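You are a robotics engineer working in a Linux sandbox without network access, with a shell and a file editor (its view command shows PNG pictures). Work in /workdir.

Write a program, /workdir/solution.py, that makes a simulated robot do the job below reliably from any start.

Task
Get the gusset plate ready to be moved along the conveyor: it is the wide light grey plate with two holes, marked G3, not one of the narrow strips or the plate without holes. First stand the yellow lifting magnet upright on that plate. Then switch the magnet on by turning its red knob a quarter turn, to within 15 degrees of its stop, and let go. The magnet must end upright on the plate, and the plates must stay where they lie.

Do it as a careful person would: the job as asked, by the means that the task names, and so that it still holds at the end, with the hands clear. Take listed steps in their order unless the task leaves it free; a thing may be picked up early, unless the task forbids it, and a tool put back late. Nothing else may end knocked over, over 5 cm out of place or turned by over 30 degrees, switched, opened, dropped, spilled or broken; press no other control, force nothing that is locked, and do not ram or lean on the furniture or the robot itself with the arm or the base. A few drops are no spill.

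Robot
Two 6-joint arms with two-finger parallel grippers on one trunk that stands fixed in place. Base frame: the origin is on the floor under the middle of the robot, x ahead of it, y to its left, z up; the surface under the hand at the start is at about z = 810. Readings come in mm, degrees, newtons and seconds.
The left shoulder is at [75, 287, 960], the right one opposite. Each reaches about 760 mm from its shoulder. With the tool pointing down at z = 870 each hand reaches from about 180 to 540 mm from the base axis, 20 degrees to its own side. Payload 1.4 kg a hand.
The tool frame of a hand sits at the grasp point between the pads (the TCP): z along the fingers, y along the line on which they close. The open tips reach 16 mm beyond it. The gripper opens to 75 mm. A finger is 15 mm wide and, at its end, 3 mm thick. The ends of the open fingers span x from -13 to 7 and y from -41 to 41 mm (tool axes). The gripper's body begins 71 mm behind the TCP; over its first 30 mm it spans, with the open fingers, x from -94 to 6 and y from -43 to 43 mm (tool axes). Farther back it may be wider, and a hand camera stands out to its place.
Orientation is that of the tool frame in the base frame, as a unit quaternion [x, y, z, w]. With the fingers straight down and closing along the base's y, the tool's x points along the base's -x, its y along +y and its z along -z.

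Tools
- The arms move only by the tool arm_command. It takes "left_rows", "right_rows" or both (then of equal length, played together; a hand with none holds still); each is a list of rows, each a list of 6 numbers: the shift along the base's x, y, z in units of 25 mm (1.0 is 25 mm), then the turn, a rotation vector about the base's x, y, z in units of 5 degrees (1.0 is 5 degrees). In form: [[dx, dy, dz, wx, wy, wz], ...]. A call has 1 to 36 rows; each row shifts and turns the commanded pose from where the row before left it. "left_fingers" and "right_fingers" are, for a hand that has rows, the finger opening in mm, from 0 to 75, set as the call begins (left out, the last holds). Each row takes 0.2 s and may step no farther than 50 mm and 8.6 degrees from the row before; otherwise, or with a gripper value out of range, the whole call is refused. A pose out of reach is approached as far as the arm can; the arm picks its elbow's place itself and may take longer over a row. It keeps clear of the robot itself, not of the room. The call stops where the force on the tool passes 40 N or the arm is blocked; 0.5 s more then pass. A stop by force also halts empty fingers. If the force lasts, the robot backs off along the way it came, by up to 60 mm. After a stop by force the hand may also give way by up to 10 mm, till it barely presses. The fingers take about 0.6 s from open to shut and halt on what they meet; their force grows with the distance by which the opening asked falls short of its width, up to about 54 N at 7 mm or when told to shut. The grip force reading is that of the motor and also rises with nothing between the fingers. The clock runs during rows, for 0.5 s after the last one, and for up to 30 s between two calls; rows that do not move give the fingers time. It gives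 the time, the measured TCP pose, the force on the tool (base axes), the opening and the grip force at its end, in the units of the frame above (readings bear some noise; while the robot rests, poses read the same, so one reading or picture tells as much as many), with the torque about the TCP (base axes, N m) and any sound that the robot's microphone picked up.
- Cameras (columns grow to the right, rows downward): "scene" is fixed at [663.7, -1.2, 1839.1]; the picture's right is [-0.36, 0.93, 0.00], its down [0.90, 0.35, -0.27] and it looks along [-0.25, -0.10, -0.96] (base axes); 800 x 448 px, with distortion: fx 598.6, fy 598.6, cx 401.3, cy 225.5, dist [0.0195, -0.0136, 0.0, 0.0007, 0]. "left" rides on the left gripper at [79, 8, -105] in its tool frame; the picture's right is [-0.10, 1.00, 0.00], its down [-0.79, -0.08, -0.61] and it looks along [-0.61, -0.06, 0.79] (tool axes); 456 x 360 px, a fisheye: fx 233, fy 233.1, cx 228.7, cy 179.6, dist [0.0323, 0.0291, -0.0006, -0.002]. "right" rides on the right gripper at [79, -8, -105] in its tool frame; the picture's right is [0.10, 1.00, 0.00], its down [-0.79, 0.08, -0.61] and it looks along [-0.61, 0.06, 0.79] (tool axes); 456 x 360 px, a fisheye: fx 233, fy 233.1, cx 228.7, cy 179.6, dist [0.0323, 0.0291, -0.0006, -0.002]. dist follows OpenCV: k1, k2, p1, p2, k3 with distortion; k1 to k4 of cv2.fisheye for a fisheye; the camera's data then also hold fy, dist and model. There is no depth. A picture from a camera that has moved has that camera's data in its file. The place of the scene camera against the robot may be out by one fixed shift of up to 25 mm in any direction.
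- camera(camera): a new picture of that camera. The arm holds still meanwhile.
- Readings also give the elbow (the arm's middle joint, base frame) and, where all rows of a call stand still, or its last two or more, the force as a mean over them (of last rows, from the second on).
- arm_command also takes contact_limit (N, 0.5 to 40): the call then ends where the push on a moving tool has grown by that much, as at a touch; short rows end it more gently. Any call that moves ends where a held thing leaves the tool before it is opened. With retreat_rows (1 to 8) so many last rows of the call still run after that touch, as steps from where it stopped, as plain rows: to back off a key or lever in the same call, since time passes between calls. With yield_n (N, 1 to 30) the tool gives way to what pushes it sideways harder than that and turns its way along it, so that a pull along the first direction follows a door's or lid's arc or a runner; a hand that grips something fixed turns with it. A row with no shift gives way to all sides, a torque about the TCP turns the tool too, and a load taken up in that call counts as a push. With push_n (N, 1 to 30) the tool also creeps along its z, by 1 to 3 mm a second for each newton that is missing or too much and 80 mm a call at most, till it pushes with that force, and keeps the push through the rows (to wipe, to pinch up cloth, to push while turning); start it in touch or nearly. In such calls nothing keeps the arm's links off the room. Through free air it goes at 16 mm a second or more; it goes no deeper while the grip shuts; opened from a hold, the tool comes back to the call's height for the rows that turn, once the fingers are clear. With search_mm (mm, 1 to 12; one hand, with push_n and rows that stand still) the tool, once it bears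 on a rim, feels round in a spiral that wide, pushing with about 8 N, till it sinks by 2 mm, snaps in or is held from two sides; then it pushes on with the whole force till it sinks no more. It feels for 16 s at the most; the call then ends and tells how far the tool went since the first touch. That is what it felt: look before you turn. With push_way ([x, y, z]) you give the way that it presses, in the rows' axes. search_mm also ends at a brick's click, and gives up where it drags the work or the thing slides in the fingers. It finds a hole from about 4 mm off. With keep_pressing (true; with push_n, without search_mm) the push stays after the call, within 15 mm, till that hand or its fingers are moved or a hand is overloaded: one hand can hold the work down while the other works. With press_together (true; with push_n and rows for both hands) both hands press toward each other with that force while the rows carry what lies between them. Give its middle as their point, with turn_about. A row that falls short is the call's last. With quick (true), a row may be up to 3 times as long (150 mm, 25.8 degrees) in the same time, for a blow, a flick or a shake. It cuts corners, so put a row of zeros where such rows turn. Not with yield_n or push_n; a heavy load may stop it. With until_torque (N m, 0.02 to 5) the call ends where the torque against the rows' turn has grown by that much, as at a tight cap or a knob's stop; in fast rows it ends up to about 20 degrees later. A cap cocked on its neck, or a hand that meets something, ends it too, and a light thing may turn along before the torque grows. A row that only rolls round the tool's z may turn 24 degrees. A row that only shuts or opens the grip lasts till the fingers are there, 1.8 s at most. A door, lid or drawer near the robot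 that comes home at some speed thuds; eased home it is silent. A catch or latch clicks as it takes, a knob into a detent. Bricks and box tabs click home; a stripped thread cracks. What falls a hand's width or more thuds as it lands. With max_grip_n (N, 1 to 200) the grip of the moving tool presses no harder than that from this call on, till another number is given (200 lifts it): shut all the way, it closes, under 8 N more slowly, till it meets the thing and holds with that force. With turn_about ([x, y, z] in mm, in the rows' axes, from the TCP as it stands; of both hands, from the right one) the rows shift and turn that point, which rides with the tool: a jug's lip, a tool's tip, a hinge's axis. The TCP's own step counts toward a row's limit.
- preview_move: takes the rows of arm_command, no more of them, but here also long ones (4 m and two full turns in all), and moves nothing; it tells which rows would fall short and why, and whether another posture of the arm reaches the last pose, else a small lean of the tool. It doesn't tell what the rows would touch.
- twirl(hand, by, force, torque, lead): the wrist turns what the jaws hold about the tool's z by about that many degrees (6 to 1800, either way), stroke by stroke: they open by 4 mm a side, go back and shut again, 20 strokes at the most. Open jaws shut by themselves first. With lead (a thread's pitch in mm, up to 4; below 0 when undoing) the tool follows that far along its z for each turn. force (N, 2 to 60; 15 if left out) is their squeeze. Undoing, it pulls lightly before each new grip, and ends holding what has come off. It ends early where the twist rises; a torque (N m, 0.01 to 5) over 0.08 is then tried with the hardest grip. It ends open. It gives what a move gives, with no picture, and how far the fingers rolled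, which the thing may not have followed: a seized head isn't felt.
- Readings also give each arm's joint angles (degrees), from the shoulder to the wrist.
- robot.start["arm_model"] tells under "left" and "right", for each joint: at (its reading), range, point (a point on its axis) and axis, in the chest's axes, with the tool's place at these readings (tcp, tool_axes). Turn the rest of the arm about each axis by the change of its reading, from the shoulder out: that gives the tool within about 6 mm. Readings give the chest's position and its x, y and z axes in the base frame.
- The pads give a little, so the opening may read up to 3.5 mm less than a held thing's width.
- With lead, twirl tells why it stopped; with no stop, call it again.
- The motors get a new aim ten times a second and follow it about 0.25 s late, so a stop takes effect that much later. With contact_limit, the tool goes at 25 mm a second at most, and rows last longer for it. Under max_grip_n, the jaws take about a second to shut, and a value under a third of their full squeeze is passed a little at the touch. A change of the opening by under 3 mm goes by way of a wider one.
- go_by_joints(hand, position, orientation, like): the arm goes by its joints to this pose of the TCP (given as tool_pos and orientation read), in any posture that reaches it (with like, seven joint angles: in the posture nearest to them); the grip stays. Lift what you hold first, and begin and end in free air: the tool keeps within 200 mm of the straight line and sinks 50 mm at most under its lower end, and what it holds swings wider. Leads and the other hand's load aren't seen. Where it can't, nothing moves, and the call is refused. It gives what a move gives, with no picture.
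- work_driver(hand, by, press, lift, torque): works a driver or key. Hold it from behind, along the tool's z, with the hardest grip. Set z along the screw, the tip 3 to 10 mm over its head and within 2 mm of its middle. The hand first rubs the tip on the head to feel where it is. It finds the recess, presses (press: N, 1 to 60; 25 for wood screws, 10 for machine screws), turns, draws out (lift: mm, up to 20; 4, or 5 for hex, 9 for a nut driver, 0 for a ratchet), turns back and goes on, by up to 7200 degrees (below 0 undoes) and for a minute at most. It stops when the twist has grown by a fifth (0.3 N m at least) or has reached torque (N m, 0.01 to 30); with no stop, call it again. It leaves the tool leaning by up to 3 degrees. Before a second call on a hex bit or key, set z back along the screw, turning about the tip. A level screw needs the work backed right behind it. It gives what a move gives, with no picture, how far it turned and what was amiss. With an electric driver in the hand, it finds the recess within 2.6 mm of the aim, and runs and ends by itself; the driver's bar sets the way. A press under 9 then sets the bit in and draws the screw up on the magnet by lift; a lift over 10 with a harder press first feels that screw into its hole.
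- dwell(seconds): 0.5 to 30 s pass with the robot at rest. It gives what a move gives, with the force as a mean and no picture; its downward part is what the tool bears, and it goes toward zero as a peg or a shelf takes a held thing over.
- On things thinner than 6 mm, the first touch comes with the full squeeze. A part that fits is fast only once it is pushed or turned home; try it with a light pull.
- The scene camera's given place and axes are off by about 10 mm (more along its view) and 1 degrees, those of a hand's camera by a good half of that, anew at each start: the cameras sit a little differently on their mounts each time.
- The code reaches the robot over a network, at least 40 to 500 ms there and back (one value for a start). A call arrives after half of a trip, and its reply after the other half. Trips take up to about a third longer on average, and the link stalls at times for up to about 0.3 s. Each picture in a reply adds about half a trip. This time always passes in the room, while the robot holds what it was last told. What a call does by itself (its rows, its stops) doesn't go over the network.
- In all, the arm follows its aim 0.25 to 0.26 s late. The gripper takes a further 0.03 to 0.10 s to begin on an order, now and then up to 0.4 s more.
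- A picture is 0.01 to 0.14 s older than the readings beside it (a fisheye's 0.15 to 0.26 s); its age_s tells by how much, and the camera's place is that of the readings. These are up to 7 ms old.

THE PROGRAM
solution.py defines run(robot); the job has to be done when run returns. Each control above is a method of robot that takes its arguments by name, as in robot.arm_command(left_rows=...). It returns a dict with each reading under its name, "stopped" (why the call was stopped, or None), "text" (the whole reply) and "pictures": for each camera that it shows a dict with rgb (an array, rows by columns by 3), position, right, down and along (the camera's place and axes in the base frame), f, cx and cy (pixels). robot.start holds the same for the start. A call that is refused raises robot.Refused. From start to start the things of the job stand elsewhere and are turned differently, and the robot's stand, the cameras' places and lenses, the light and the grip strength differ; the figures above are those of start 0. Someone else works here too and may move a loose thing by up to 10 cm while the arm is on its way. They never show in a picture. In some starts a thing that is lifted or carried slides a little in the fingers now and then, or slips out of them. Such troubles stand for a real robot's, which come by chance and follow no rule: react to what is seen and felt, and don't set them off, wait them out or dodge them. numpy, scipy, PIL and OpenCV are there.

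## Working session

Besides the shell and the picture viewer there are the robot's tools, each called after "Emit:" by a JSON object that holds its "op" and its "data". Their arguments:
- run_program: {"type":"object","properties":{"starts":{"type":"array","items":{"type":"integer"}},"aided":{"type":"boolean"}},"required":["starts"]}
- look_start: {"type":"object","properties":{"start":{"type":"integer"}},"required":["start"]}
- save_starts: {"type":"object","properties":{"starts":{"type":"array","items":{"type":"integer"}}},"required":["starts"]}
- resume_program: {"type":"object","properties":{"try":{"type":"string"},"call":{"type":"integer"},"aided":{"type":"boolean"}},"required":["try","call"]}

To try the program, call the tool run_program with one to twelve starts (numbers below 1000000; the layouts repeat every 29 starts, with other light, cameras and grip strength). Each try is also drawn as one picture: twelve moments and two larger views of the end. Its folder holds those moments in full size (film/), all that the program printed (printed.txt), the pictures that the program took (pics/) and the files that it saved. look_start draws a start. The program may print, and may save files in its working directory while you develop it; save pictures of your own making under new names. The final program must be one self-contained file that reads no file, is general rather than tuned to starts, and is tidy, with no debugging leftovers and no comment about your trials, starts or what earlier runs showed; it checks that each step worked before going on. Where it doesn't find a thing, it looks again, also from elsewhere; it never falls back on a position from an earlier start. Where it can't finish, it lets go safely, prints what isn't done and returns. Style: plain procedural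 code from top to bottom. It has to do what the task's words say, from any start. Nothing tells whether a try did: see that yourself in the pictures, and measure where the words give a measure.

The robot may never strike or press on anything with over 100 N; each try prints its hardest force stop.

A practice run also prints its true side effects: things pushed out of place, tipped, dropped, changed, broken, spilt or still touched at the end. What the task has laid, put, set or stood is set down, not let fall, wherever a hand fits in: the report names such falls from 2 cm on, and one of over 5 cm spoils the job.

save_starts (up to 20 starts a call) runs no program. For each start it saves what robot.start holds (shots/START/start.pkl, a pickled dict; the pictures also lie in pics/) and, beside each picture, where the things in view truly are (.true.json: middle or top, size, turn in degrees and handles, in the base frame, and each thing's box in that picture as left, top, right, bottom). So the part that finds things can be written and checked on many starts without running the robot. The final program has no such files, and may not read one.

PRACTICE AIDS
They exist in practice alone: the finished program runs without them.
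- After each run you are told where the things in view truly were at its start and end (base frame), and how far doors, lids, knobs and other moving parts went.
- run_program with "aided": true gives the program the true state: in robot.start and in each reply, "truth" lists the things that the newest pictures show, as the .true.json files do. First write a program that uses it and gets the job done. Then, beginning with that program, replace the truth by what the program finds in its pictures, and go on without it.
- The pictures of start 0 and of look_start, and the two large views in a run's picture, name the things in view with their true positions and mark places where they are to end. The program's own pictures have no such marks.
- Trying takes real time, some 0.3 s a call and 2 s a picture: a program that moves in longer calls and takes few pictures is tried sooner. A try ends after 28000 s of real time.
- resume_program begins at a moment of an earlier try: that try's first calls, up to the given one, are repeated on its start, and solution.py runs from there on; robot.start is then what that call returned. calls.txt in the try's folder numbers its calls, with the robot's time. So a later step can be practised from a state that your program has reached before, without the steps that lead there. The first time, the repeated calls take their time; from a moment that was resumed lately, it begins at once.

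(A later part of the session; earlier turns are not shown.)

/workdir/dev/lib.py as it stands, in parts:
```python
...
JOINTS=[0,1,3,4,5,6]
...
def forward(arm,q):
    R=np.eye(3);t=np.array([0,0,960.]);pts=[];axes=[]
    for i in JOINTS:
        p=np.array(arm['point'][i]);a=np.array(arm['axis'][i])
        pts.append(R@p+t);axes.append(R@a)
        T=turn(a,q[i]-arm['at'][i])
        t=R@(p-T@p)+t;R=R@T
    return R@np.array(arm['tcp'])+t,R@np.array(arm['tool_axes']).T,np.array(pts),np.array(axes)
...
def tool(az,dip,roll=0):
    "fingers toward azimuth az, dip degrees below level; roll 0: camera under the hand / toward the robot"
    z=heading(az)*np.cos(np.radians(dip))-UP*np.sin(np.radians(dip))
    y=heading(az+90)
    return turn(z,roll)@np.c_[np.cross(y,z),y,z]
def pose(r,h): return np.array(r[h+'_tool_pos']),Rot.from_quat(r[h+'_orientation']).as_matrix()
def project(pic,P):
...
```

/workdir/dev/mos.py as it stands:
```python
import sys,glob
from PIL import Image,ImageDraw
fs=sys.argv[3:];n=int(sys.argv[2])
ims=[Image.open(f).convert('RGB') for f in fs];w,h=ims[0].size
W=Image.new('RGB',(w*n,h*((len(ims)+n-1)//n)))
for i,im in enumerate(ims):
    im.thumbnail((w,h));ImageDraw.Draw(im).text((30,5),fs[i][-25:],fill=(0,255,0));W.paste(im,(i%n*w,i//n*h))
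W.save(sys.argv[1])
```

View /workdir/dev/c.png

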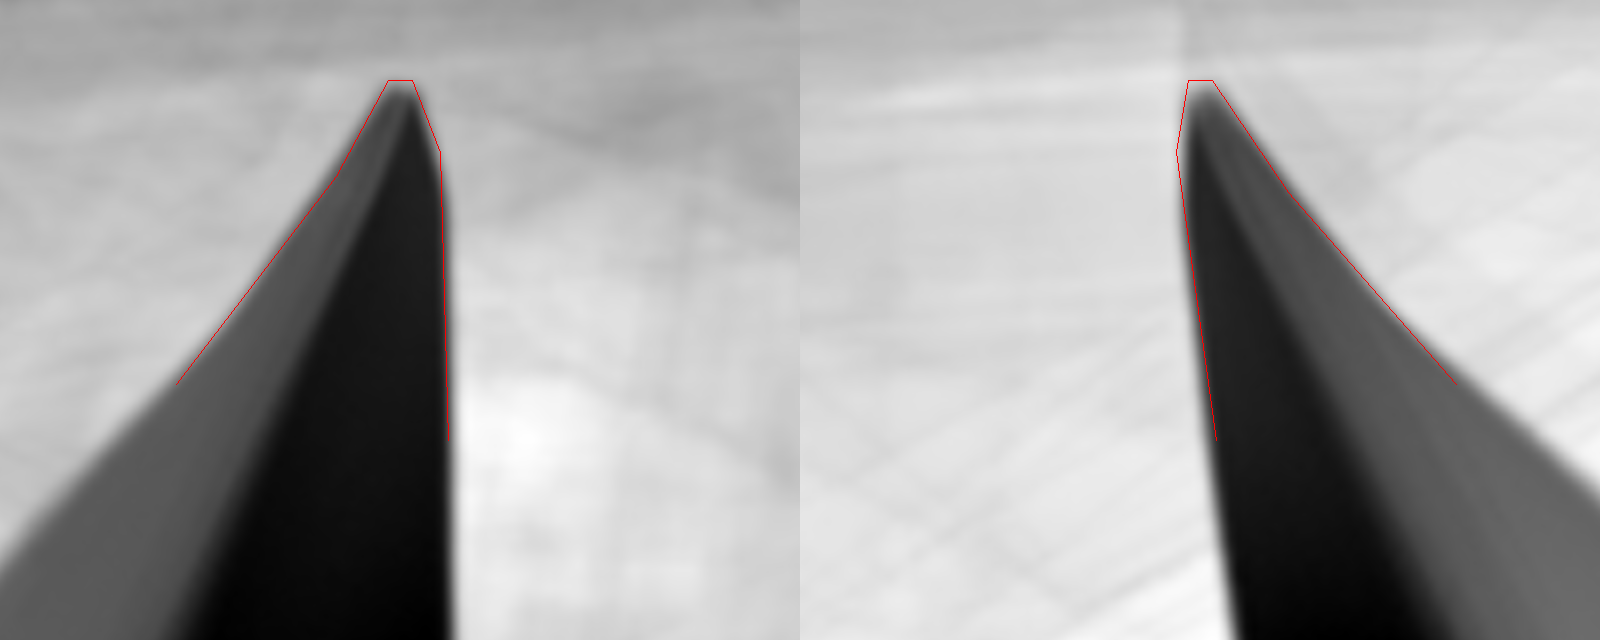

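```bash
cd /workdir/dev; cat > tips2.py <<'E'
from lib import *
from scipy.optimize import minimize
from scipy.ndimage import map_coordinates
np.set_printoptions(precision=1,suppress=True,linewidth=160)
FINGER=np.array([[6,46.5,-22],[6,41.5,2],[5.5,40.1,16],[5.5,38.2,16],[-3,37.6,15],[-24,37.6,-4]])
def outline(F):
    P=[];T=[]
    for a,b,n in zip(F,F[1:],(16,10,4,8,18)):
        P.append(np.linspace(a,b,n));T.append(np.tile((b-a)/np.linalg.norm(b-a),(n,1)))
    P=np.vstack(P);T=np.vstack(T);m=[1,-1,1]
    return np.vstack([P,P*m]),np.vstack([-T,T*m])
def scorer(pic,p,R):
    g=cv2.GaussianBlur(np.log(pic['rgb'][...,0]+np.float32(10)),(0,0),.9)
    gy,gx=np.gradient(g);m=np.hypot(gx,gy)+.08;gx/=m;gy/=m
    def score(X,F=FINGER):
        P,T=outline(F);P=P@R.T;X=np.atleast_2d(X)
        Q=p+P+X[:,None,:3]@R.T+np.radians(X[:,3,None,None])*np.cross(pic['along'],P)
        uv=project(pic,Q);t=project(pic,p+P+T@R.T)-project(pic,p+P);t/=np.linalg.norm(t,axis=1)[:,None]
        at=[uv[...,1],uv[...,0]]
        return (map_coordinates(gx,at,order=1)*t[:,1]-map_coordinates(gy,at,order=1)*t[:,0]).mean(1)
    return score
def mount(pic,p,R,F=FINGER):
    sc=scorer(pic,p,R);A=np.array([pic['right'],pic['down'],pic['along']])@R
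    g=np.mgrid[-12:12.1:1.5,-12:12.1:1.5,-18:18.1:3].reshape(3,-1).T;X=np.c_[g@A,np.zeros(len(g))]
    x=X[sc(X,F).argmax()]
    o=minimize(lambda x:-sc(x,F)[0],x,method='Nelder-Mead',options=dict(initial_simplex=np.vstack([x,x+np.eye(4)]),xatol=.05,fatol=1e-3))
    return o.x,-o.fun,sc,A
if __name__=='__main__':
  D=[pickle.load(open(f'../shots/{s}/start.pkl','rb')) for s in range(40)]
  F=FINGER.copy()
  for it in range(3):
    O=[mount(d['pictures'][c],*pose(d,c),F) for d in D for c in('left','right')]
    X=np.array([np.r_[o[3]@o[0][:3],o[0][3],o[1]*100] for o in O]);print(X.mean(0),X.std(0),X.min(0),X.max(0))
    def mk(v):
        G=F.copy();G[0,1]+=v[0];G[1,1]+=v[1];G[4,0]+=3*v[2];G[4,2]+=3*v[3];G[5,2]+=3*v[4];G[5,0]-=2*v[4];G[2,1]+=v[5];G[3,1]-=v[5];return G
    v=minimize(lambda v:-sum(o[2](o[0],mk(v))[0] for o in O[::3]),np.zeros(6),method='Nelder-Mead',options=dict(initial_simplex=np.vstack([np.zeros(6),np.eye(6)*.7]),xatol=.05,fatol=1e-2)).x
    F=mk(v);print(F.tolist())
  print(np.sort(X[:,4])[:8])
E
time python3 tips2.py
```

```text
[-0.1  0.3 -1.4  0.1 55.9] [3.3 4.5 6.3 0.6 6.7] [ -9.1  -8.4 -16.3  -1.6  33.5] [ 6.5 12.1 12.3  2.6 70.2]
[[6.0, 47.44327441374445, -22.0], [6.0, 41.537157274077934, 2.0], [5.5, 40.03662492793544, 16.0], [5.5, 38.26337507206456, 16.0], [-5.878476662528389, 37.6, 15.966747965423869], [-22.95611254069555, 37.6, -5.565831188956674]]
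[-0.1  0.2 -1.6  0.1 58.5] [3.3 4.2 6.2 0.5 6.4] [ -9.2  -8.1 -16.1  -1.1  38.1] [ 7.  10.3 12.1  2.7 73.2]
[[6.0, 47.77719055886865, -22.0], [6.0, 41.6692882793564, 2.0], [5.5, 40.1449836705355, 16.0], [5.5, 38.1550163294645, 16.0], [-5.6689231647437754, 37.6, 16.460821664685405], [-23.086919019834514, 37.6, -5.369621470248226]]
[-0.1  0.5 -1.8  0.1 58.9] [3.3 4.2 6.1 0.4 6.5] [ -9.1  -8.  -16.5  -1.   38. ] [ 7.  10.5 12.1  1.2 73.7]
[[6.0, 47.99341928613596, -22.0], [6.0, 41.75085032879, 2.0], [5.5, 40.25243760735707, 16.0], [5.5, 38.04756239264293, 16.0], [-5.714333869527787, 37.6, 16.54583359408213], [-23.095141372544852, 37.6, -5.357287941182718]]
[38.  43.9 44.5 45.8 46.2 46.9 49.3 49.4]
real	0m17.608s
user	0m15.848s
sys	0m1.951s
```

```bash
cd /workdir/dev; cat > p1_geo.py <<'E'
"""Stand the lifting magnet on the gusset plate G3 and switch it on.

Lengths are in mm and angles in degrees. A pose is a pair (position, 3 x 3 axes).
The magnet's own frame has its origin in the middle of its foot, x toward the knob and z up.
"""
import itertools

import cv2
import numpy as np
from scipy.ndimage import map_coordinates
from scipy.optimize import minimize
from scipy.spatial.transform import Rotation

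UP = np.array([0.0, 0.0, 1.0])
TABLE_Z = 820.0
PLATE_THICKNESS = 6.0
OPEN = 75.0
HANDLE = np.array([0.0, 0.0, 117.5])
KNOB_HEIGHT = 33.0
KNOB_AXIS = np.array([-1.0, 0.0, 0.0])


# Geometry

def spin(vector):
    """The rotation matrix of a rotation vector."""
    return cv2.Rodrigues(np.radians(np.asarray(vector, float)))[0]


def spin_between(before, after):
    return Rotation.from_matrix(after @ before.T).as_rotvec(degrees=True)


def heading(angle):
    return spin(UP * angle)[:, 0]


def azimuth(vector):
    return np.degrees(np.arctan2(vector[1], vector[0]))


def wrap(angle):
    return (angle + 180.0) % 360.0 - 180.0


def length(vector):
    return float(np.linalg.norm(vector))


def unit(vector):
    return vector / length(vector)


def chain(outer, inner):
    """A pose given in the frame `outer`, put into the frame that `outer` is given in."""
    return outer[0] + outer[1] @ inner[0], outer[1] @ inner[1]


def undo(pose):
    return -pose[0] @ pose[1], pose[1].T


def raised(pose, height):
    return pose[0] + UP * height, pose[1]


def backed(pose, distance):
    return pose[0] - pose[1][:, 2] * distance, pose[1]


def pointing(toward, dip):
    """Tool axes with level jaws and the fingers `dip` degrees below the heading `toward`."""
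    return spin(UP * toward) @ spin([0, 90 + dip, 0])


def block(low, high, bevel):
    """The corners of a box with bevelled edges."""
    middle, half = np.add(high, low) / 2, np.subtract(high, low) / 2
    signs = np.array(list(itertools.product((-1, 1), repeat=3)))
    return np.vstack([middle + signs * (half - bevel * (1 - keep)) for keep in np.eye(3)])


RING = [(np.cos(a), np.sin(a)) for a in np.arange(16) * np.pi / 8]
BODY = block([-46, -30.4, 5.2], [46, 30.4, 61], 3.8)
HUB = np.array([[x, 18.1 * c, KNOB_HEIGHT + 18.1 * s] for x in (46, 57) for c, s in RING])
WING = block([57, -22.2, -5.7], [74.7, 22.2, 5.7], 2.7)
BOW = [np.array([[x + 8 * c, 8 * s, z] for z in (61, 112) for c, s in RING]) for x in (-36, 36)]
BOW.append(np.array([[x * (1 - 0.15 * s), 8 * c, HANDLE[2] + 8 * s] for x in (-37, 37) for c, s in RING]))
FINGER_EDGE = np.array([[6, 47.8, -22], [6, 41.7, 2], [5.5, 40.1, 16],
                        [5.5, 38.2, 16], [-5.7, 37.6, 16.4], [-23, 37.6, -5.4]])
FINGER_ROOT = np.array([[6, 37.6, -71], [6, 68, -71], [-80, 37.6, -71], [-80, 68, -71]])
MIRROR = np.array([1, -1, 1])


E
cat > p2_vis.py <<'E'
# Pictures

def project(picture, points):
    """The pixels (column, row) at which a camera sees points of the base frame."""
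    rays = np.asarray(points, float) - picture["position"]
    x, y, z = rays @ picture["right"], rays @ picture["down"], rays @ picture["along"]
    k = picture["dist"]
    if picture["model"] == "fisheye":
        radius = np.hypot(x, y) + 1e-9
        t = np.arctan2(radius, z)
        scale = t * (1 + k[0] * t ** 2 + k[1] * t ** 4 + k[2] * t ** 6 + k[3] * t ** 8) / radius
        u, v = x * scale, y * scale
    else:
        x, y = x / z, y / z
        r2 = np.minimum(x * x + y * y, 2.0)
        scale = 1 + k[0] * r2 + k[1] * r2 ** 2 + k[4] * r2 ** 3
        u = x * scale + 2 * k[2] * x * y + k[3] * (r2 + 2 * x * x)
        v = y * scale + k[2] * (r2 + 2 * y * y) + 2 * k[3] * x * y
    return np.stack([picture["cx"] + picture["f"] * u, picture["cy"] + picture["fy"] * v], -1)


def resample(picture, image, points):
    """An image's values at a grid of points, and which of the points are in view."""
    pixels = project(picture, points).astype(np.float32)
    in_view = cv2.remap(np.ones(image.shape[:2], np.float32), pixels, None, cv2.INTER_LINEAR) > 0.99
    return cv2.remap(image, pixels, None, cv2.INTER_LINEAR), in_view


def find_mount(picture, tool):
    """How far a hand camera sits off its given place (tool axes), from its open fingers' outline."""
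    grey = cv2.GaussianBlur(np.log(picture["rgb"][..., 0] + np.float32(10)), (0, 0), 0.9)
    slope = np.array(np.gradient(grey))
    slope /= np.hypot(*slope) + 0.08
    pieces = list(zip(FINGER_EDGE, FINGER_EDGE[1:], (16, 10, 4, 8, 18)))
    points = np.vstack([np.linspace(a, b, n) for a, b, n in pieces])
    tangents = np.vstack([np.tile(unit(b - a), (n, 1)) for a, b, n in pieces])
    points = tool[0] + np.vstack([points, points * MIRROR]) @ tool[1].T
    tangents = np.vstack([-tangents, tangents * MIRROR]) @ tool[1].T
    tangents = project(picture, points + tangents) - project(picture, points)
    tangents /= np.linalg.norm(tangents, axis=1, keepdims=True)

    def match(shifts):
        pixels = project(picture, points - np.atleast_2d(shifts)[:, None])
        down, right = (map_coordinates(s, [pixels[..., 1], pixels[..., 0]], order=1) for s in slope)
        return (right * tangents[:, 1] - down * tangents[:, 0]).mean(1)

    axes = np.array([picture["right"], picture["down"], picture["along"]])
    shifts = np.mgrid[-15:15.1:1.25, -15:15.1:1.25, -24:24.1:3].reshape(3, -1).T @ axes
    first = shifts[match(shifts).argmax()]
    best = minimize(lambda shift: -match(shift)[0], first, method="Nelder-Mead",
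                    options=dict(initial_simplex=np.vstack([first, first + axes]), xatol=0.05, fatol=1e-3))
    return best.x @ tool[1], -best.fun


def paints(rgb):
    """For each pixel, the share of it that is yellow and the share that is red."""
    rgb = rgb.astype(np.float32)
    mixed = rgb @ np.linalg.inv(np.float32([[1, 0.70, 0.14], [1, 0.16, 0.19], [1, 0.93, 0.90]]))
    shares = []
    for paint in (mixed[..., 0], mixed[..., 1]):
        full = cv2.dilate(cv2.GaussianBlur(paint, (0, 0), 0.7), np.ones((5, 5)))
        pure = ((paint > 0.55 * rgb[..., 0]) & (paint > 30)).astype(np.uint8)
        shares.append(np.clip(2 * paint / np.maximum(full, 25) - 0.5, 0, 1) * cv2.dilate(pure, np.ones((3, 3))))
    return np.dstack(shares)


def make_window(picture, middle, half, pitch):
    """An undistorted square cut-out of a picture round a point, with `pitch` mm to the pixel."""
    eye = picture["position"]
    along = unit(middle - eye)
    right = unit(np.cross(picture["down"], along))
    axes = np.column_stack([right, np.cross(along, right), along])
    ticks = np.arange(-half, half, pitch)
    grid = np.dstack(np.meshgrid(ticks, ticks)).astype(np.float32)
    seen, usable = resample(picture, picture["paints"], middle + grid @ axes[:, :2].T)
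    window = dict(eye=eye, axes=axes, depth=length(middle - eye), pitch=pitch, seen=seen,
                  grid=np.vstack([grid.reshape(-1, 2).T, np.ones(usable.size, np.float32)]))
    for finger in picture["fingers"]:
        usable &= cover(window, finger, grow=2.5) == 0
    window["usable"] = usable
    return window


def cover(window, corners, grow=0.0):
    """The share of each pixel of a window that a convex solid covers."""
    local = (corners - window["eye"]) @ window["axes"]
    hull = cv2.convexHull(np.float32(local[:, :2] / np.maximum(local[:, 2:], 5) * window["depth"]))[:, 0]
    edges = np.roll(hull, -1, 0) - hull
    normals = np.column_stack([edges[:, 1], -edges[:, 0]]) / (np.linalg.norm(edges, axis=1)[:, None] + 1e-9)
    outside = (np.column_stack([normals, -(normals * hull).sum(1)]) @ window["grid"]).max(0) - grow
    return np.clip(0.5 - outside / (1.3 * window["pitch"]), 0, 1).reshape(window["seen"].shape[:2])


def draw_magnet(window, pose, knob):
    """The yellow and the red that a window would show of the magnet."""
    wing = WING @ spin(KNOB_AXIS * knob).T + UP * KNOB_HEIGHT
    yellow, hub, wing, *bow = (cover(window, pose[0] + part @ pose[1].T) for part in [BODY, HUB, wing] + BOW)
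    red, bow = np.maximum(hub, wing), np.max(bow, 0)
    eye = (window["eye"] - pose[0]) @ pose[1]
    if eye[0] > BODY[:, 0].max():
        yellow = yellow * (1 - red)
    else:
        red = red * (1 - yellow) * (1 - bow)
    if eye[2] > BODY[:, 2].max():
        yellow = yellow * (1 - bow)
    return np.dstack([yellow, red])


def fit_magnet(picture, pose, knob, doubt, blurs=(8, 8, 8, 8, 4, 4, 4, 2, 2, 2, 1, 1, 1, 1)):
    """Match the magnet's model to a picture; gives its pose, the knob's angle and the misfit (0 to 1).

    `doubt` tells how far the guess may be off: three shifts, three turns and the knob.
    """
    pivot = pose[0] + pose[1][:, 2] * KNOB_HEIGHT
    window = make_window(picture, pivot, 100, 1.25)
    stiffness = np.diag(2.0 / np.square(doubt))

    def varied(change):
        axes = spin(change[3:6]) @ pose[1]
        return (pivot + change[:3] - axes[:, 2] * KNOB_HEIGHT, axes), knob + change[6]

    def mismatch(change, blur):
        drawn = draw_magnet(window, *varied(change))
        return cv2.GaussianBlur((drawn - window["seen"]) * weight, (0, 0), blur).ravel()

    change = np.zeros(7)
    for blur in blurs:
        drawn = draw_magnet(window, *varied(change))
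        near = cv2.dilate(drawn.max(2), np.ones((6 * blur + 5,) * 2)) > 0
        weight = (near & window["usable"])[..., None]
        rest = mismatch(change, blur)
        slopes = np.array([(mismatch(change + 0.4 * step, blur) - rest) / 0.4 for step in np.eye(7)])
        step = np.linalg.solve(slopes @ slopes.T + stiffness, slopes @ rest + stiffness @ change)
        change -= step * min(1.0, 20 / (np.abs(step).max() + 1e-9))
    area = (drawn * weight).sum()
    misfit = np.square(mismatch(change, 1)).sum() / area if area > 400 else 1.0
    return *varied(change), float(min(misfit, 1.0))


E
cat > x_base.py <<'E'
import pickle
LOG=[]
np.set_printoptions(precision=1,suppress=True,linewidth=200)
def tool_pose(rig,hand):
    r=rig["reading"];return np.array(r[hand+"_tool_pos"]),Rotation.from_quat(r[hand+"_orientation"]).as_matrix()
def tr(r,n): return next((t for t in r.get('truth',[]) if t['name']==n),None)
def say(rig,h,tag):
    r=rig['reading'];print(tag,'t',r['clock'],r[h+'_tool_pos'],'F',r[h+'_force'],'M',r[h+'_moment'],'w',r[h+'_grip_width'],r[h+'_grasp_force'],r['stopped'] or '',[l for l in r['text'].split('\n') if not l.startswith(('left_','right_','clock','chest')) and 'allow' not in l] or '')
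def send(rig,h,rows,fingers=None,**kw):
    if fingers is not None: kw[h+'_fingers']=float(fingers)
    rig['reading']=rig['robot'].arm_command(**{h+'_rows':(np.array(rows)/[25,25,25,5,5,5]).tolist()},**kw);LOG.append(('mv',rig['reading']))
def move(rig,h,goal,mm=25,deg=6,**kw):
    p,R=tool_pose(rig,h);d=np.r_[goal[0]-p,spin_between(R,goal[1])]
    n=int(max(1,np.ceil(length(d[:3])/mm),np.ceil(length(d[3:])/deg)))
    send(rig,h,[d/n]*n,**kw)
def settle(rig,h,goal,n=3,**kw):
    E=[]
    for i in range(n):
        move(rig,h,goal,**kw);e=tool_pose(rig,h)[0]-goal[0];E.append(e)
        if length(e)<1.5:break
    print('  settle',*E)
def snap(rig,c):
    s=rig['robot'].camera(camera=c);pic=dict(s['pictures'][c]);LOG.append(('cam',{**rig['reading'],**s}))
    pic['fingers']=[];pic['paints']=paints(pic['rgb']);rig['truth']=s
    if c!='scene':
        p,R=tool_pose(rig,c);pic['position']=pic['position']+R@rig['mount'][c]
        f=np.vstack([FINGER_EDGE,FINGER_ROOT])-[0,(OPEN-rig['reading'][c+'_grip_width'])/2,0]
        pic['fingers']=[p+f@R.T,p+(f*MIRROR)@R.T]
    return pic
def look(rig,h,M,k):
    M,k,e=fit_magnet(snap(rig,h),M,k,[30,30,30,4,4,20,30]);m=tr(rig['truth'],'lifting magnet');kk=tr(rig['truth'],'magnet knob')
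    print('  look',M[0]+M[1][:,2]*63,'yaw %.1f'%azimuth(M[1][:,0]),'tilt',np.degrees(M[1][:2,2]),'knob %.1f fit %.3f'%(k,e),'| true',m and (m['centre'],wrap(m['yaw']-90),m['tilt']),kk and kk['now'],'tcp in M',chain(undo(M),tool_pose(rig,h))[0])
    return M,k
def begin(robot):
    rig=dict(robot=robot,reading=robot.start,mount={})
    for h in('left','right'):
        rig['mount'][h],s=find_mount(robot.start['pictures'][h],tool_pose(rig,h));print(h,rig['mount'][h],s)
    m=tr(robot.start,'lifting magnet')
    return rig,(np.array(m['centre'])-63*UP,spin(UP*(m['yaw']-90)))
def run(robot):
    try: main(robot)
    finally: pickle.dump(LOG,open('log.pkl','wb'))
E
cat > e2.py <<'E'
def main(robot):
    rig,M=begin(robot);h='left';Z=np.zeros(6);k=0
    move(rig,'right',(np.array([280,-400,1030.]),pointing(0,90)),mm=40)
    G=(HANDLE+[2,0,-2],pointing(180,60))
    move(rig,h,backed(chain(M,G),60));M,k=look(rig,h,M,k)
    settle(rig,h,chain(M,G));M,k=look(rig,h,M,k)
    settle(rig,h,chain(M,G));send(rig,h,[Z],fingers=0);say(rig,h,'shut');M,k=look(rig,h,M,k)
    rel=chain(undo(tool_pose(rig,h)),M)
    for dz in(10,10,10,20,-20,-10,-10,-5,-5,-5):
        send(rig,h,[[0,0,dz/2,0,0,0]]*2+[Z,Z]);say(rig,h,f'dz {dz}');M,k=look(rig,h,chain(tool_pose(rig,h),rel),k)
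    send(rig,h,[Z],fingers=75);say(rig,h,'open')
    move(rig,h,backed(tool_pose(rig,h),60))
    def KG(roll,x=69,d=0):
        S=spin(KNOB_AXIS*roll);return UP*33+S@[x,0,-d],S@pointing(180,45)
    move(rig,h,backed(chain(M,KG(0)),130),fingers=56)
    move(rig,h,backed(chain(M,KG(45)),40));M,k=look(rig,h,M,k)
    move(rig,h,backed(chain(M,KG(0)),40));M,k=look(rig,h,M,k)
    move(rig,h,backed(chain(M,KG(-30)),40));M,k=look(rig,h,M,k)
    settle(rig,h,chain(M,KG(-30)),mm=10);M,k=look(rig,h,M,k)
    roll=-30
    for d in(25,25,25,15):
        settle(rig,h,chain(M,KG(roll)),mm=10)
        send(rig,h,[Z],fingers=0,max_grip_n=20);say(rig,h,'shut');M,k=look(rig,h,M,k)
        ax=M[1]@KNOB_AXIS;send(rig,h,[np.r_[0,0,0,ax*d/5]]*5);roll+=d;say(rig,h,'turned');M,k=look(rig,h,M,k+d)
        send(rig,h,[Z],fingers=54);say(rig,h,'open');M,k=look(rig,h,M,k)
    move(rig,h,backed(tool_pose(rig,h),60));M,k=look(rig,h,M,k)
E
cat p1_geo.py p2_vis.py x_base.py e2.py > ../solution.py; python3 -c "
import sys;sys.path.insert(0,'..')
from solution import *
import lib
print(pointing(30,40)-lib.tool(30,40))"
```

```text
[[-0.  0. -0.]
 [-0. -0. -0.]
 [ 0.  0. -0.]]
```

Emit:
{"op": "run_program", "data": {"starts": [0], "aided": true}}

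```text
start 0: the program ran to its end; ended at 90 s after 79 calls; force stops 0; side effects: none; picture: runs/005_start0/film.png
truly, at the start (base frame, mm): lifting magnet middle [420.0, 21.0, 883.0], turned -159.0 degrees; two-hole gusset plate middle [559.0, -341.0, 823.0], turned 179.0 degrees; magnet knob middle [399.0, 76.0, 853.0], turned to -0.0 degrees (shut 0.0, open 90.0); narrow bright flat bar middle [574.0, 286.0, 823.0], turned 126.0 degrees
truly, at the end (base frame, mm): lifting magnet middle [403.0, 36.0, 883.0], turned -160.0 degrees; two-hole gusset plate middle [559.0, -341.0, 823.0], turned 179.0 degrees; magnet knob middle [382.0, 91.0, 853.0], turned to 89.9 degrees (shut 0.0, open 90.0); narrow bright flat bar middle [574.0, 286.0, 823.0], turned 126.0 degrees
truly, parts that move: magnet knob turns from 0 (shut) to 90 (open) degrees: -0 at the start, -0 to 90 on the way, 89.9 at the end
11.1 tilt [0.6 1.4] knob 26.2 fit 0.022 | true ([402.0, 36.0, 883.0], 111.0, 0) 25.1 tcp in M [70.   1.8 30.5]
  settle [-2.   1.1 -3.2] [-1.4  0.5 -1.4] [-1.4  0.5 -1.3]
shut t 67.4 [376.9, 93.7, 856.7] F [0.9, -0.2, 0.1] M [0.01, 0.03, -0.03] w 43.4 15.8  
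  look [402.6  30.1 888.3] yaw 110.3 tilt [-0.5  1.6] knob 25.6 fit 0.011 | true ([402.0, 36.0, 883.0], 111.0, 0) 25.5 tcp in M [69.4  2.  33.4]
turned t 69.7 [376.9, 93.0, 857.7] F [4.3, -0.7, -0.1] M [0.04, 0.12, -0.09] w 43.3 16.3  
  look [401.8  29.1 888.9] yaw 110.3 tilt [-1.4  1.2] knob 49.8 fit 0.009 | true ([402.0, 36.0, 883.0], 111.0, 0) 50.2 tcp in M [69.4  1.7 33.7]
open t 71.4 [377.1, 93.3, 857.5] F [2.1, -0.6, -1.0] M [0.01, 0.08, -0.01] w 54.2 0.1  
  look [402.   29.2 888.8] yaw 110.4 tilt [-1.2  1.2] knob 49.3 fit 0.007 | true ([402.0, 36.0, 883.0], 111.0, 0) 50.3 tcp in M [69.6  1.4 33.5]
  settle [ 2.3 -1.4  2.8] [0.8 0.5 0.8]
shut t 75.6 [378.3, 93.3, 857.2] F [0.8, -0.3, 0.1] M [-0.02, 0.05, -0.01] w 44.2 16.0  
  look [402.   29.5 888.6] yaw 109.8 tilt [-1.2  1.2] knob 49.2 fit 0.010 | true ([403.0, 36.0, 883.0], 110.0, 0) 49.5 tcp in M [68.9  1.1 33.4]
turned t 78.0 [377.0, 93.1, 857.5] F [-0.4, 0.8, 3.1] M [0.01, 0.07, -0.01] w 44.1 16.2  
  look [400.7  29.4 889. ] yaw 109.9 tilt [-1.6  1.1] knob 74.4 fit 0.006 | true ([403.0, 36.0, 883.0], 110.0, 0) 74.9 tcp in M [68.9  1.2 33.4]
open t 79.9 [377.7, 93.5, 858.7] F [0.3, 0.5, 3.0] M [0.02, 0.06, 0.02] w 54.2 0.0  
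  look [400.9  29.2 889. ] yaw 109.9 tilt [-1.4  0.7] knob 73.9 fit 0.004 | true ([403.0, 36.0, 883.0], 110.0, 0) 74.9 tcp in M [69.   0.5 34.1]
  settle [-0.2 -0.2  0.5]
shut t 83.6 [377.2, 92.6, 858.0] F [-2.1, 1.9, 3.0] M [0.07, 0.27, -0.04] w 39.5 15.6  ['heard: click']
  look [402.3  29.9 888.5] yaw 110.3 tilt [-1.2  0.6] knob 89.7 fit 0.006 | true ([403.0, 36.0, 883.0], 110.0, 0) 90.0 tcp in M [68.   2.2 33.7]
turned t 86.0 [379.8, 92.9, 856.2] F [2.8, 2.1, 0.0] M [-0.51, 0.44, -0.05] w 43.3 22.1  
  look [399.9  29.6 889.3] yaw 110.0 tilt [-1.8  0.4] knob 89.2 fit 0.012 | true ([403.0, 36.0, 883.0], 110.0, 0) 90.0 tcp in M [66.9 -2.  31. ]
open t 88.0 [380.4, 92.8, 859.6] F [0.2, -1.0, 3.5] M [0.02, 0.16, -0.01] w 53.9 0.0  
  look [399.8  29.8 889. ] yaw 110.0 tilt [-1.2  0.5] knob 89.1 fit 0.004 | true ([403.0, 36.0, 883.0], 110.0, 0) 89.9 tcp in M [66.3 -2.8 34.6]
  look [402.1  27.2 888.4] yaw 110.0 tilt [0.3 0.6] knob 89.9 fit 0.005 | true ([403.0, 36.0, 883.0], 110.0, 0) 89.9 tcp in M [112.9  34.5  51.3]
```

```bash
cd /workdir; head -42 runs/005_start0/printed.txt; python3 dev/mos.py dev/c.png 4 $(ls runs/005_start0/pics/*_left.png | sed -n '3p;4p;8p;18p;19p;20p;26p;29p')
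```

```text
left [ 2.   9.4 -0.3] 0.5422507781289763
right [-2.1  1.  -0.4] 0.5343092416802538
  look [422.8  13.8 883.1] yaw 111.2 tilt [-0.3  2.5] knob 0.0 fit 0.001 | true ([420.0, 21.0, 883.0], 111.0, 0) -0.0 tcp in M [ 37.5   4.6 170.8]
  settle [ 4.9 -0.7  4.1] [ 2.4 -1.2  0.6] [ 1.7 -0.1 -0.1]
  look [420.3  14.1 883.8] yaw 110.8 tilt [-0.2  2.3] knob -0.3 fit 0.001 | true ([420.0, 21.0, 883.0], 111.0, 0) -0.0 tcp in M [  0.4  -3.9 114.6]
  settle [ 0.2 -1.6 -2.2] [-0.9  0.2 -4.3] [-1.3  1.9 -3.8]
shut t 14.7 [417.6, 20.3, 932.0] F [3.8, -3.5, 0.1] M [0.01, -0.09, 0.06] w 15.0 53.9  
  look [421.1  14.5 884.5] yaw 110.9 tilt [-0.3  2.3] knob -0.3 fit 0.001 | true ([420.0, 21.0, 883.0], 111.0, 0) 0.0 tcp in M [  4.8   1.6 110.8]
dz 10 t 16.8 [417.4, 20.2, 932.3] F [-1.3, 0.4, -6.8] M [-0.17, -0.09, 0.0] w 15.0 53.5  
  look [420.9  14.6 884.8] yaw 110.9 tilt [-0.3  2.3] knob -0.7 fit 0.001 | true ([420.0, 21.0, 883.0], 111.0, 0) 0.0 tcp in M [  4.6   1.7 110.7]
dz 10 t 18.9 [409.8, 27.0, 933.1] F [-3.8, 1.9, -9.6] M [-0.1, -0.1, -0.02] w 15.1 53.9  
  look [413.5  21.  884.9] yaw 110.6 tilt [-0.3  2.4] knob -0.4 fit 0.001 | true ([412.0, 28.0, 883.0], 111.0, 0) 0.0 tcp in M [  4.9   1.9 111.5]
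dz 10 t 21.0 [402.2, 33.8, 933.7] F [-6.2, 3.4, -12.8] M [-0.1, -0.06, -0.05] w 15.1 54.0  
  look [406.   27.5 884.8] yaw 110.6 tilt [-0.4  2.5] knob -0.4 fit 0.001 | true ([404.0, 34.0, 883.0], 111.0, 0) -0.0 tcp in M [  5.    1.8 112.2]
dz 20 t 23.1 [399.5, 36.0, 944.2] F [-5.2, 3.2, -15.3] M [-0.15, -0.02, -0.06] w 15.1 54.4  
  look [402.1  30.1 895. ] yaw 110.7 tilt [0.9 2.2] knob -1.2 fit 0.001 | true ([400.0, 37.0, 893.0], 111.0, 1) 0.0 tcp in M [  5.    1.7 112.4]
dz -20 t 25.2 [400.2, 35.0, 934.0] F [4.8, -3.3, -4.4] M [0.12, -0.05, -0.02] w 15.1 54.1  
  look [403.8  28.9 885. ] yaw 110.8 tilt [-0.2  2.7] knob -1.3 fit 0.001 | true ([402.0, 36.0, 883.0], 111.0, 0) 0.0 tcp in M [  4.7   1.8 112.3]
dz -10 t 27.4 [400.2, 35.2, 933.5] F [4.2, -0.9, -1.9] M [0.05, -0.08, 0.02] w 15.1 53.5  
  look [403.8  28.9 884.3] yaw 110.8 tilt [-0.4  2.6] knob -1.3 fit 0.001 | true ([402.0, 36.0, 883.0], 111.0, 0) -0.0 tcp in M [  5.    1.6 112.4]
dz -10 t 29.5 [400.2, 34.7, 932.6] F [2.7, -1.0, 1.1] M [0.16, 0.04, -0.03] w 15.1 54.6  
  look [403.9  28.7 883.9] yaw 110.7 tilt [-0.3  2.6] knob -1.1 fit 0.001 | true ([402.0, 36.0, 883.0], 111.0, 0) 0.0 tcp in M [  4.8   1.9 112. ]
dz -5 t 31.7 [400.0, 34.4, 932.4] F [2.1, -0.9, 2.4] M [0.07, -0.05, -0.01] w 15.1 53.9  
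  look [403.4  28.4 883.8] yaw 110.7 tilt [-0.3  2.6] knob -1.1 fit 0.000 | true ([402.0, 36.0, 883.0], 111.0, 0) 0.0 tcp in M [  4.6   1.6 111.8]
dz -5 t 33.8 [400.1, 34.4, 932.0] F [1.4, 1.0, 4.0] M [0.12, -0.06, 0.01] w 15.1 53.9  
  look [403.7  28.5 883.4] yaw 110.7 tilt [-0.3  2.6] knob -0.9 fit 0.001 | true ([402.0, 36.0, 883.0], 111.0, 0) -0.0 tcp in M [  4.6   1.8 111.8]
dz -5 t 35.9 [400.2, 34.4, 931.7] F [1.0, 0.8, 5.9] M [0.16, 0.02, -0.01] w 15.1 54.2  
  look [403.8  28.7 883.1] yaw 110.7 tilt [-0.3  2.6] knob -0.8 fit 0.001 | true ([402.0, 36.0, 883.0], 111.0, 0) -0.0 tcp in M [  4.5   1.9 111.8]
open t 37.8 [415.5, 22.6, 936.6] F [0.0, -0.6, 2.2] M [0.07, 0.07, 0.03] w 74.7 0.1  
  look [401.3  27.5 889.3] yaw 110.5 tilt [-0.3  1. ] knob 0.3 fit 0.005 | true ([402.0, 36.0, 883.0], 111.0, 0) 0.0 tcp in M [96.6 14.1 44.6]
  look [403.9  29.1 887. ] yaw 110.6 tilt [-0.4  1.2] knob -0.2 fit 0.003 | true ([402.0, 36.0, 883.0], 111.0, 0) 0.0 tcp in M [98.1  5.9 66.3]
  look [403.3  29.8 886.2] yaw 110.0 tilt [-0.5  1.3] knob -0.2 fit 0.005 | true ([402.0, 36.0, 883.0], 111.0, 0) 0.0 tcp in M [ 97.6 -12.9  56.7]
  settle [4.5 0.  5.4] [-0.2 -0.5 -0.7]
  look [402.6  30.5 887.3] yaw 110.7 tilt [0.3 2.1] knob 0.9 fit 0.021 | true ([402.0, 36.0, 883.0], 111.0, 0) 0.0 tcp in M [68.  -1.4 31.8]
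  settle [ 1.4 -0.  -1.7] [ 1.2 -0.5 -1.5] [-2.2  1.1 -1. ]
shut t 57.5 [375.1, 94.4, 854.0] F [3.9, 0.3, 0.0] M [-0.02, 0.05, -0.02] w 43.0 15.9  
  look [403.8  30.8 887.4] yaw 110.9 tilt [1.2 1.7] knob 2.6 fit 0.024 | true ([402.0, 36.0, 883.0], 111.0, 0) 0.1 tcp in M [70.3  3.2 30.9]
turned t 60.3 [375.5, 93.5, 853.9] F [-0.7, 0.6, -0.3] M [-0.06, -0.02, -0.07] w 43.0 16.2  
  look [403.5  29.6 887.9] yaw 111.8 tilt [0.7 1.4] knob 27.0 fit 0.020 | true ([402.0, 36.0, 883.0], 111.0, 0) 25.1 tcp in M [70.4  1.6 30.3]
open t 62.1 [375.6, 93.5, 854.0] F [1.0, 0.0, -0.9] M [-0.04, -0.07, -0.04] w 54.0 0.0  
  look [402.9  29.7 887.9] yaw 111.1 tilt [0.6 1.4] knob 26.2 fit 0.022 | true ([402.0, 36.0, 883.0], 111.0, 0) 25.1 tcp in M [70.   1.8 30.5]
  settle [-2.   1.1 -3.2] [-1.4  0.5 -1.4] [-1.4  0.5 -1.3]
```

View /workdir/dev/c.png

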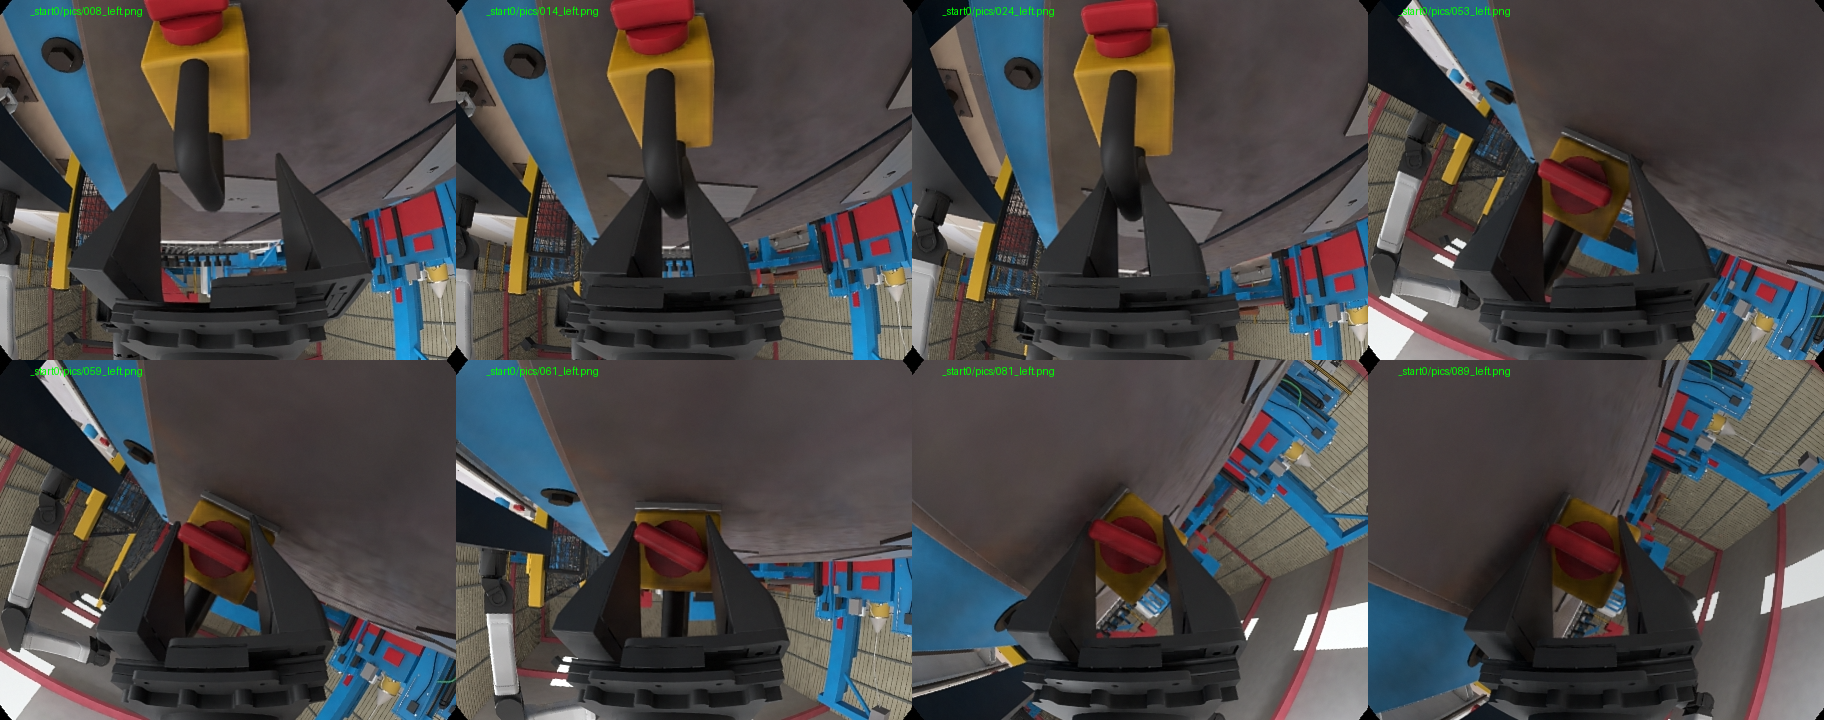

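```bash
cd /workdir; head -30 runs/005_start0/calls.txt | cut -c1-260; cd dev; python3 -c "
from lib import *
np.set_printoptions(precision=2,suppress=True,linewidth=200)
L=[r for t,r in pickle.load(open('../runs/005_start0/log.pkl','rb')) if t=='mv']
arm=pickle.load(open('../shots/0/start.pkl','rb'))['arm_model']['left']
for r in L[7:21]:
    q=np.array(r['left_joint angles']);P,R,pts,ax=forward(arm,q)
    tau=np.cross(ax,(P-pts)/1000)@r['left_force']+ax@r['left_moment']
    print(r['left_tool_pos'],q[JOINTS],tau,'dip %.1f'%np.degrees(np.arcsin(-R[2,2])))
P,R,pts,ax=forward(arm,[0,0,0,90,0,90,0]);print(P,R,pts,ax,sep='\n')
arm=pickle.load(open('../shots/0/start.pkl','rb'))['arm_model']['right']
P,R,pts,ax=forward(arm,[0,0,0,90,0,90,0]);print(P,R,pts,ax,sep='\n')
"
```

```text
1 2.7 s arm_command
2 6.0 s arm_command
3 6.2 s camera
4 7.9 s arm_command
5 8.9 s arm_command
6 9.8 s arm_command
7 10.0 s camera
8 11.4 s arm_command
9 12.3 s arm_command
10 13.3 s arm_command
11 14.7 s arm_command
12 14.9 s camera
13 16.8 s arm_command
14 17.1 s camera
15 18.9 s arm_command
16 19.2 s camera
17 21.0 s arm_command
18 21.2 s camera
19 23.1 s arm_command
20 23.3 s camera
21 25.2 s arm_command
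22 25.4 s camera
23 27.4 s arm_command
24 27.6 s camera
25 29.5 s arm_command
26 29.8 s camera
27 31.7 s arm_command
28 31.9 s camera
29 33.8 s arm_command
30 34.1 s camera
[418.1, 20.0, 932.4] [ 34.1  25.1  86.9  41.7  71.8 -30.3] [-0.51 -0.74 -2.78 -2.1   0.09 -0.13] dip 58.4
[417.6, 20.3, 932.0] [ 34.3  24.8  87.3  41.3  72.2 -30.2] [ 0.13 -0.25 -1.47 -1.26  0.02 -0.1 ] dip 58.4
[417.4, 20.2, 932.3] [ 34.3  24.8  87.3  41.4  72.2 -30.3] [0.22 2.81 2.37 0.62 0.02 0.03] dip 58.4
[409.8, 27.0, 933.1] [ 34.3  25.2  85.7  45.7  72.6 -30.7] [0.39 4.04 3.96 1.43 0.08 0.06] dip 61.1
[402.2, 33.8, 933.7] [ 34.2  25.4  84.6  49.4  72.8 -30.9] [0.54 5.37 5.6  2.19 0.09 0.11] dip 63.4
[399.5, 36.0, 944.2] [ 34.3  26.5  80.2  55.   72.9 -30.9] [0.35 6.26 5.89 1.96 0.17 0.06] dip 65.2
[400.2, 35.0, 934.0] [ 34.3  26.3  82.9  51.8  72.9 -30.8] [-0.13  1.68 -0.21 -1.18  0.28 -0.21] dip 64.7
[400.2, 35.2, 933.5] [ 34.2  25.7  84.   50.6  72.8 -30.8] [-0.83  0.64 -0.53 -0.9   0.44 -0.18] dip 64.1
[400.2, 34.7, 932.6] [ 34.3  24.5  86.2  48.3  72.8 -30.7] [-0.35 -0.4  -0.96 -0.59  0.21 -0.12] dip 63.1
[400.0, 34.4, 932.4] [ 34.3  24.2  86.8  47.7  72.8 -30.6] [-0.24 -1.05 -1.33 -0.66  0.11 -0.11] dip 62.9
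[400.1, 34.4, 932.0] [ 34.3  23.9  87.4  47.   72.7 -30.6] [-0.72 -1.64 -1.36 -0.34  0.3  -0.1 ] dip 62.5
[400.2, 34.4, 931.7] [ 34.2  23.7  87.7  46.6  72.5 -30.6] [-0.53 -2.33 -1.79 -0.3   0.16 -0.06] dip 62.2
[415.5, 22.6, 936.6] [ 34.2  23.8  87.7  41.8  72.1 -30.5] [ 0.18 -0.86 -0.7  -0.14 -0.11  0.06] dip 58.2
[405.0, 49.6, 976.4] [ 31.7  18.9  85.2  50.9  70.9 -32.9] [-0.36  0.19 -1.09 -1.21  0.17 -0.19] dip 58.9
[ 565.18  300.03 1240.07]
[[-0. -0.  1.]
 [ 0.  1.  0.]
 [-1.  0.  0.]]
[[  60.    300.    919.1 ]
 [  79.99  299.96  960.  ]
 [  79.97  299.96 1224.  ]
 [ 324.93  299.98 1283.97]
 [ 398.93  299.98 1323.51]
 [ 434.23  299.99 1284.04]]
[[ 0.  0. -1.]
 [-0.  1.  0.]
 [-0.  1.  0.]
 [-0.  1.  0.]
 [-0. -0.  1.]
 [-1. -0. -0.]]
[ 565.35 -300.08 1240.1 ]
[[ 0.  0.  1.]
 [-0.  1. -0.]
 [-1. -0.  0.]]
[[  60.   -300.    919.1 ]
 [  80.   -299.97  960.  ]
 [  80.05 -299.97 1223.98]
 [ 325.03 -299.98 1284.05]
 [ 398.99 -300.02 1323.58]
 [ 434.33 -299.98 1284.02]]
[[ 0.  0.  1.]
 [ 0.  1.  0.]
 [ 0.  1. -0.]
 [ 0.  1.  0.]
 [ 0. -0. -1.]
 [ 1. -0.  0.]]
```

```bash
cd /workdir/dev; cat p1_geo.py p2_vis.py > cur.py; cat > pl.py <<'E'
from cur import *
import pickle,json
def load(s):
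    d=pickle.load(open(f'../shots/{s}/start.pkl','rb'));T={}
    for c in ['scene','left','right']:
        for t in json.load(open(f'../shots/{s}/pics/000_{c}.true.json'))['things']: T.setdefault(t['name'],t)
    return d,T
if __name__=='__main__':
  np.set_printoptions(precision=1,suppress=True,linewidth=200)
  ims=[];A=[]
  for s in(0,2,17,19,20,22,16,5):
    d,T=load(s);g=T['two-hole gusset plate'];pic=d['pictures']['scene']
    gr=np.dstack(np.meshgrid(np.arange(-230,230.),np.arange(-170,170.),[3.])).reshape(340,460,3)
    im,_=resample(pic,pic['rgb'],g['centre']+gr@spin(UP*g['yaw']).T)
    gy=im[...,0];t=(np.median(gy[150:190,200:260])+np.median(gy))/2
    cs,h=cv2.findContours((gy>t).astype(np.uint8),cv2.RETR_CCOMP,1);c=max(cs,key=cv2.contourArea)
    q=cv2.approxPolyDP(c,12,True)[:,0].astype(float);c=c[:,0].astype(float);L=[]
    for a,b in zip(q,np.roll(q,-1,0)):
        u=unit(b-a);n=np.array([u[1],-u[0]]);m=(abs((c-a)@n)<7)&((c-a)@u>12)&((c-b)@u<-12)
        vx,vy,x,y=cv2.fitLine(c[m].astype(np.float32),cv2.DIST_L2,0,.01,.01).ravel();L.append(np.cross([x,y,1],[x+vx*100,y+vy*100,1]))
    q=np.array([np.cross(a,b) for a,b in zip(L,L[1:]+L[:1])]);q=q[:,:2]/q[:,2:]
    mid=(q.min(0)+q.max(0))/2;q-=mid;q=q[np.argsort((np.arctan2(q[:,1],q[:,0])+.7)%(2*np.pi))]
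    H=[cv2.minEnclosingCircle(c) for c in cs if 200<cv2.contourArea(c)<700 and cv2.contourArea(c)>.7*np.pi*cv2.minEnclosingCircle(c)[1]**2]
    print(s,mid-[230,170],q.ravel(),sorted([tuple(np.r_[np.array(c)-mid,r].round(1).tolist()) for c,r in H]));ims.append(im);A.append(q)
  q=np.mean(A,0);print(q);m=cv2.moments(q.astype(np.float32));print(m['m10']/m['m00'],m['m01']/m['m00'])
  cv2.imwrite('c.png',np.vstack([np.hstack(ims[:3]),np.hstack(ims[3:6])])[...,::-1])
E
python3 pl.py
```

```text
0 [15.3 11.4] [ 192.3 -121.4   64.6  125.1 -192.3  107.2  -97.7 -125.1] [(-84.1, 59.2, 14.0), (21.6, 57.0, 14.3)]
2 [ 1.4 -7.1] [ 192.2 -120.6   63.   124.6 -192.2  106.5  -95.4 -124.6] [(-83.9, 59.1, 13.9), (21.4, 56.8, 13.8)]
17 [-3.1  2.5] [ 189.5 -122.4   65.2  122.6 -189.5  108.9  -96.2 -122.6] [(-81.8, 60.1, 14.0), (23.0, 56.0, 14.8)]
19 [-15.1  18.8] [ 192.6 -123.    95.7   61.2   49.9   72.3   71.4  107.2   53.7  124.9 -192.6  110.8  -97.2 -124.9] [(-84.3, 61.6, 14.4), (21.8, 57.5, 14.9)]
20 [11.4 -2.7] [ 185.8 -122.3   66.6  122.3 -185.8  112.9  -97.4 -119.2] [(-79.1, 62.5, 13.1), (23.9, 56.6, 14.1)]
22 [-18.   12.2] [ 194.9 -121.4   63.4  126.3 -194.9  109.2  -96.  -126.3] [(-84.2, 61.0, 14.2), (22.0, 57.8, 15.2)]
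16 [ -0.  -12.9] [ 190.4 -124.8   68.4  124.8 -190.4  115.   -99.9 -121.9] [(-81.7, 63.6, 14.0), (24.4, 58.6, 14.8)]
5 [-26.8  -2.1] [ 190.8 -123.2   66.2  123.7 -190.8  110.2 -137.3  -23.9  -85.2  -28.4  -44.  -123.7  -40.  -119.2  -26.   -79.9] [(-81.8, 60.7, 13.4), (23.6, 56.2, 14.2)]Traceback (most recent call last):
  File "/workdir/dev/pl.py", line 25, in <module>
    q=np.mean(A,0);print(q);m=cv2.moments(q.astype(np.float32));print(m['m10']/m['m00'],m['m01']/m['m00'])
    return _methods._mean(a, axis=axis, dtype=dtype,
           ~~~~~~~~~~~~~~^^^^^^^^^^^^^^^^^^^^^^^^^^^
                          out=out, **kwargs)
                          ^^^^^^^^^^^^^^^^^^
    arr = asanyarray(a)
ValueError: setting an array element with a sequence. The requested array has an inhomogeneous shape after 1 dimensions. The detected shape was (8,) + inhomogeneous part.
```

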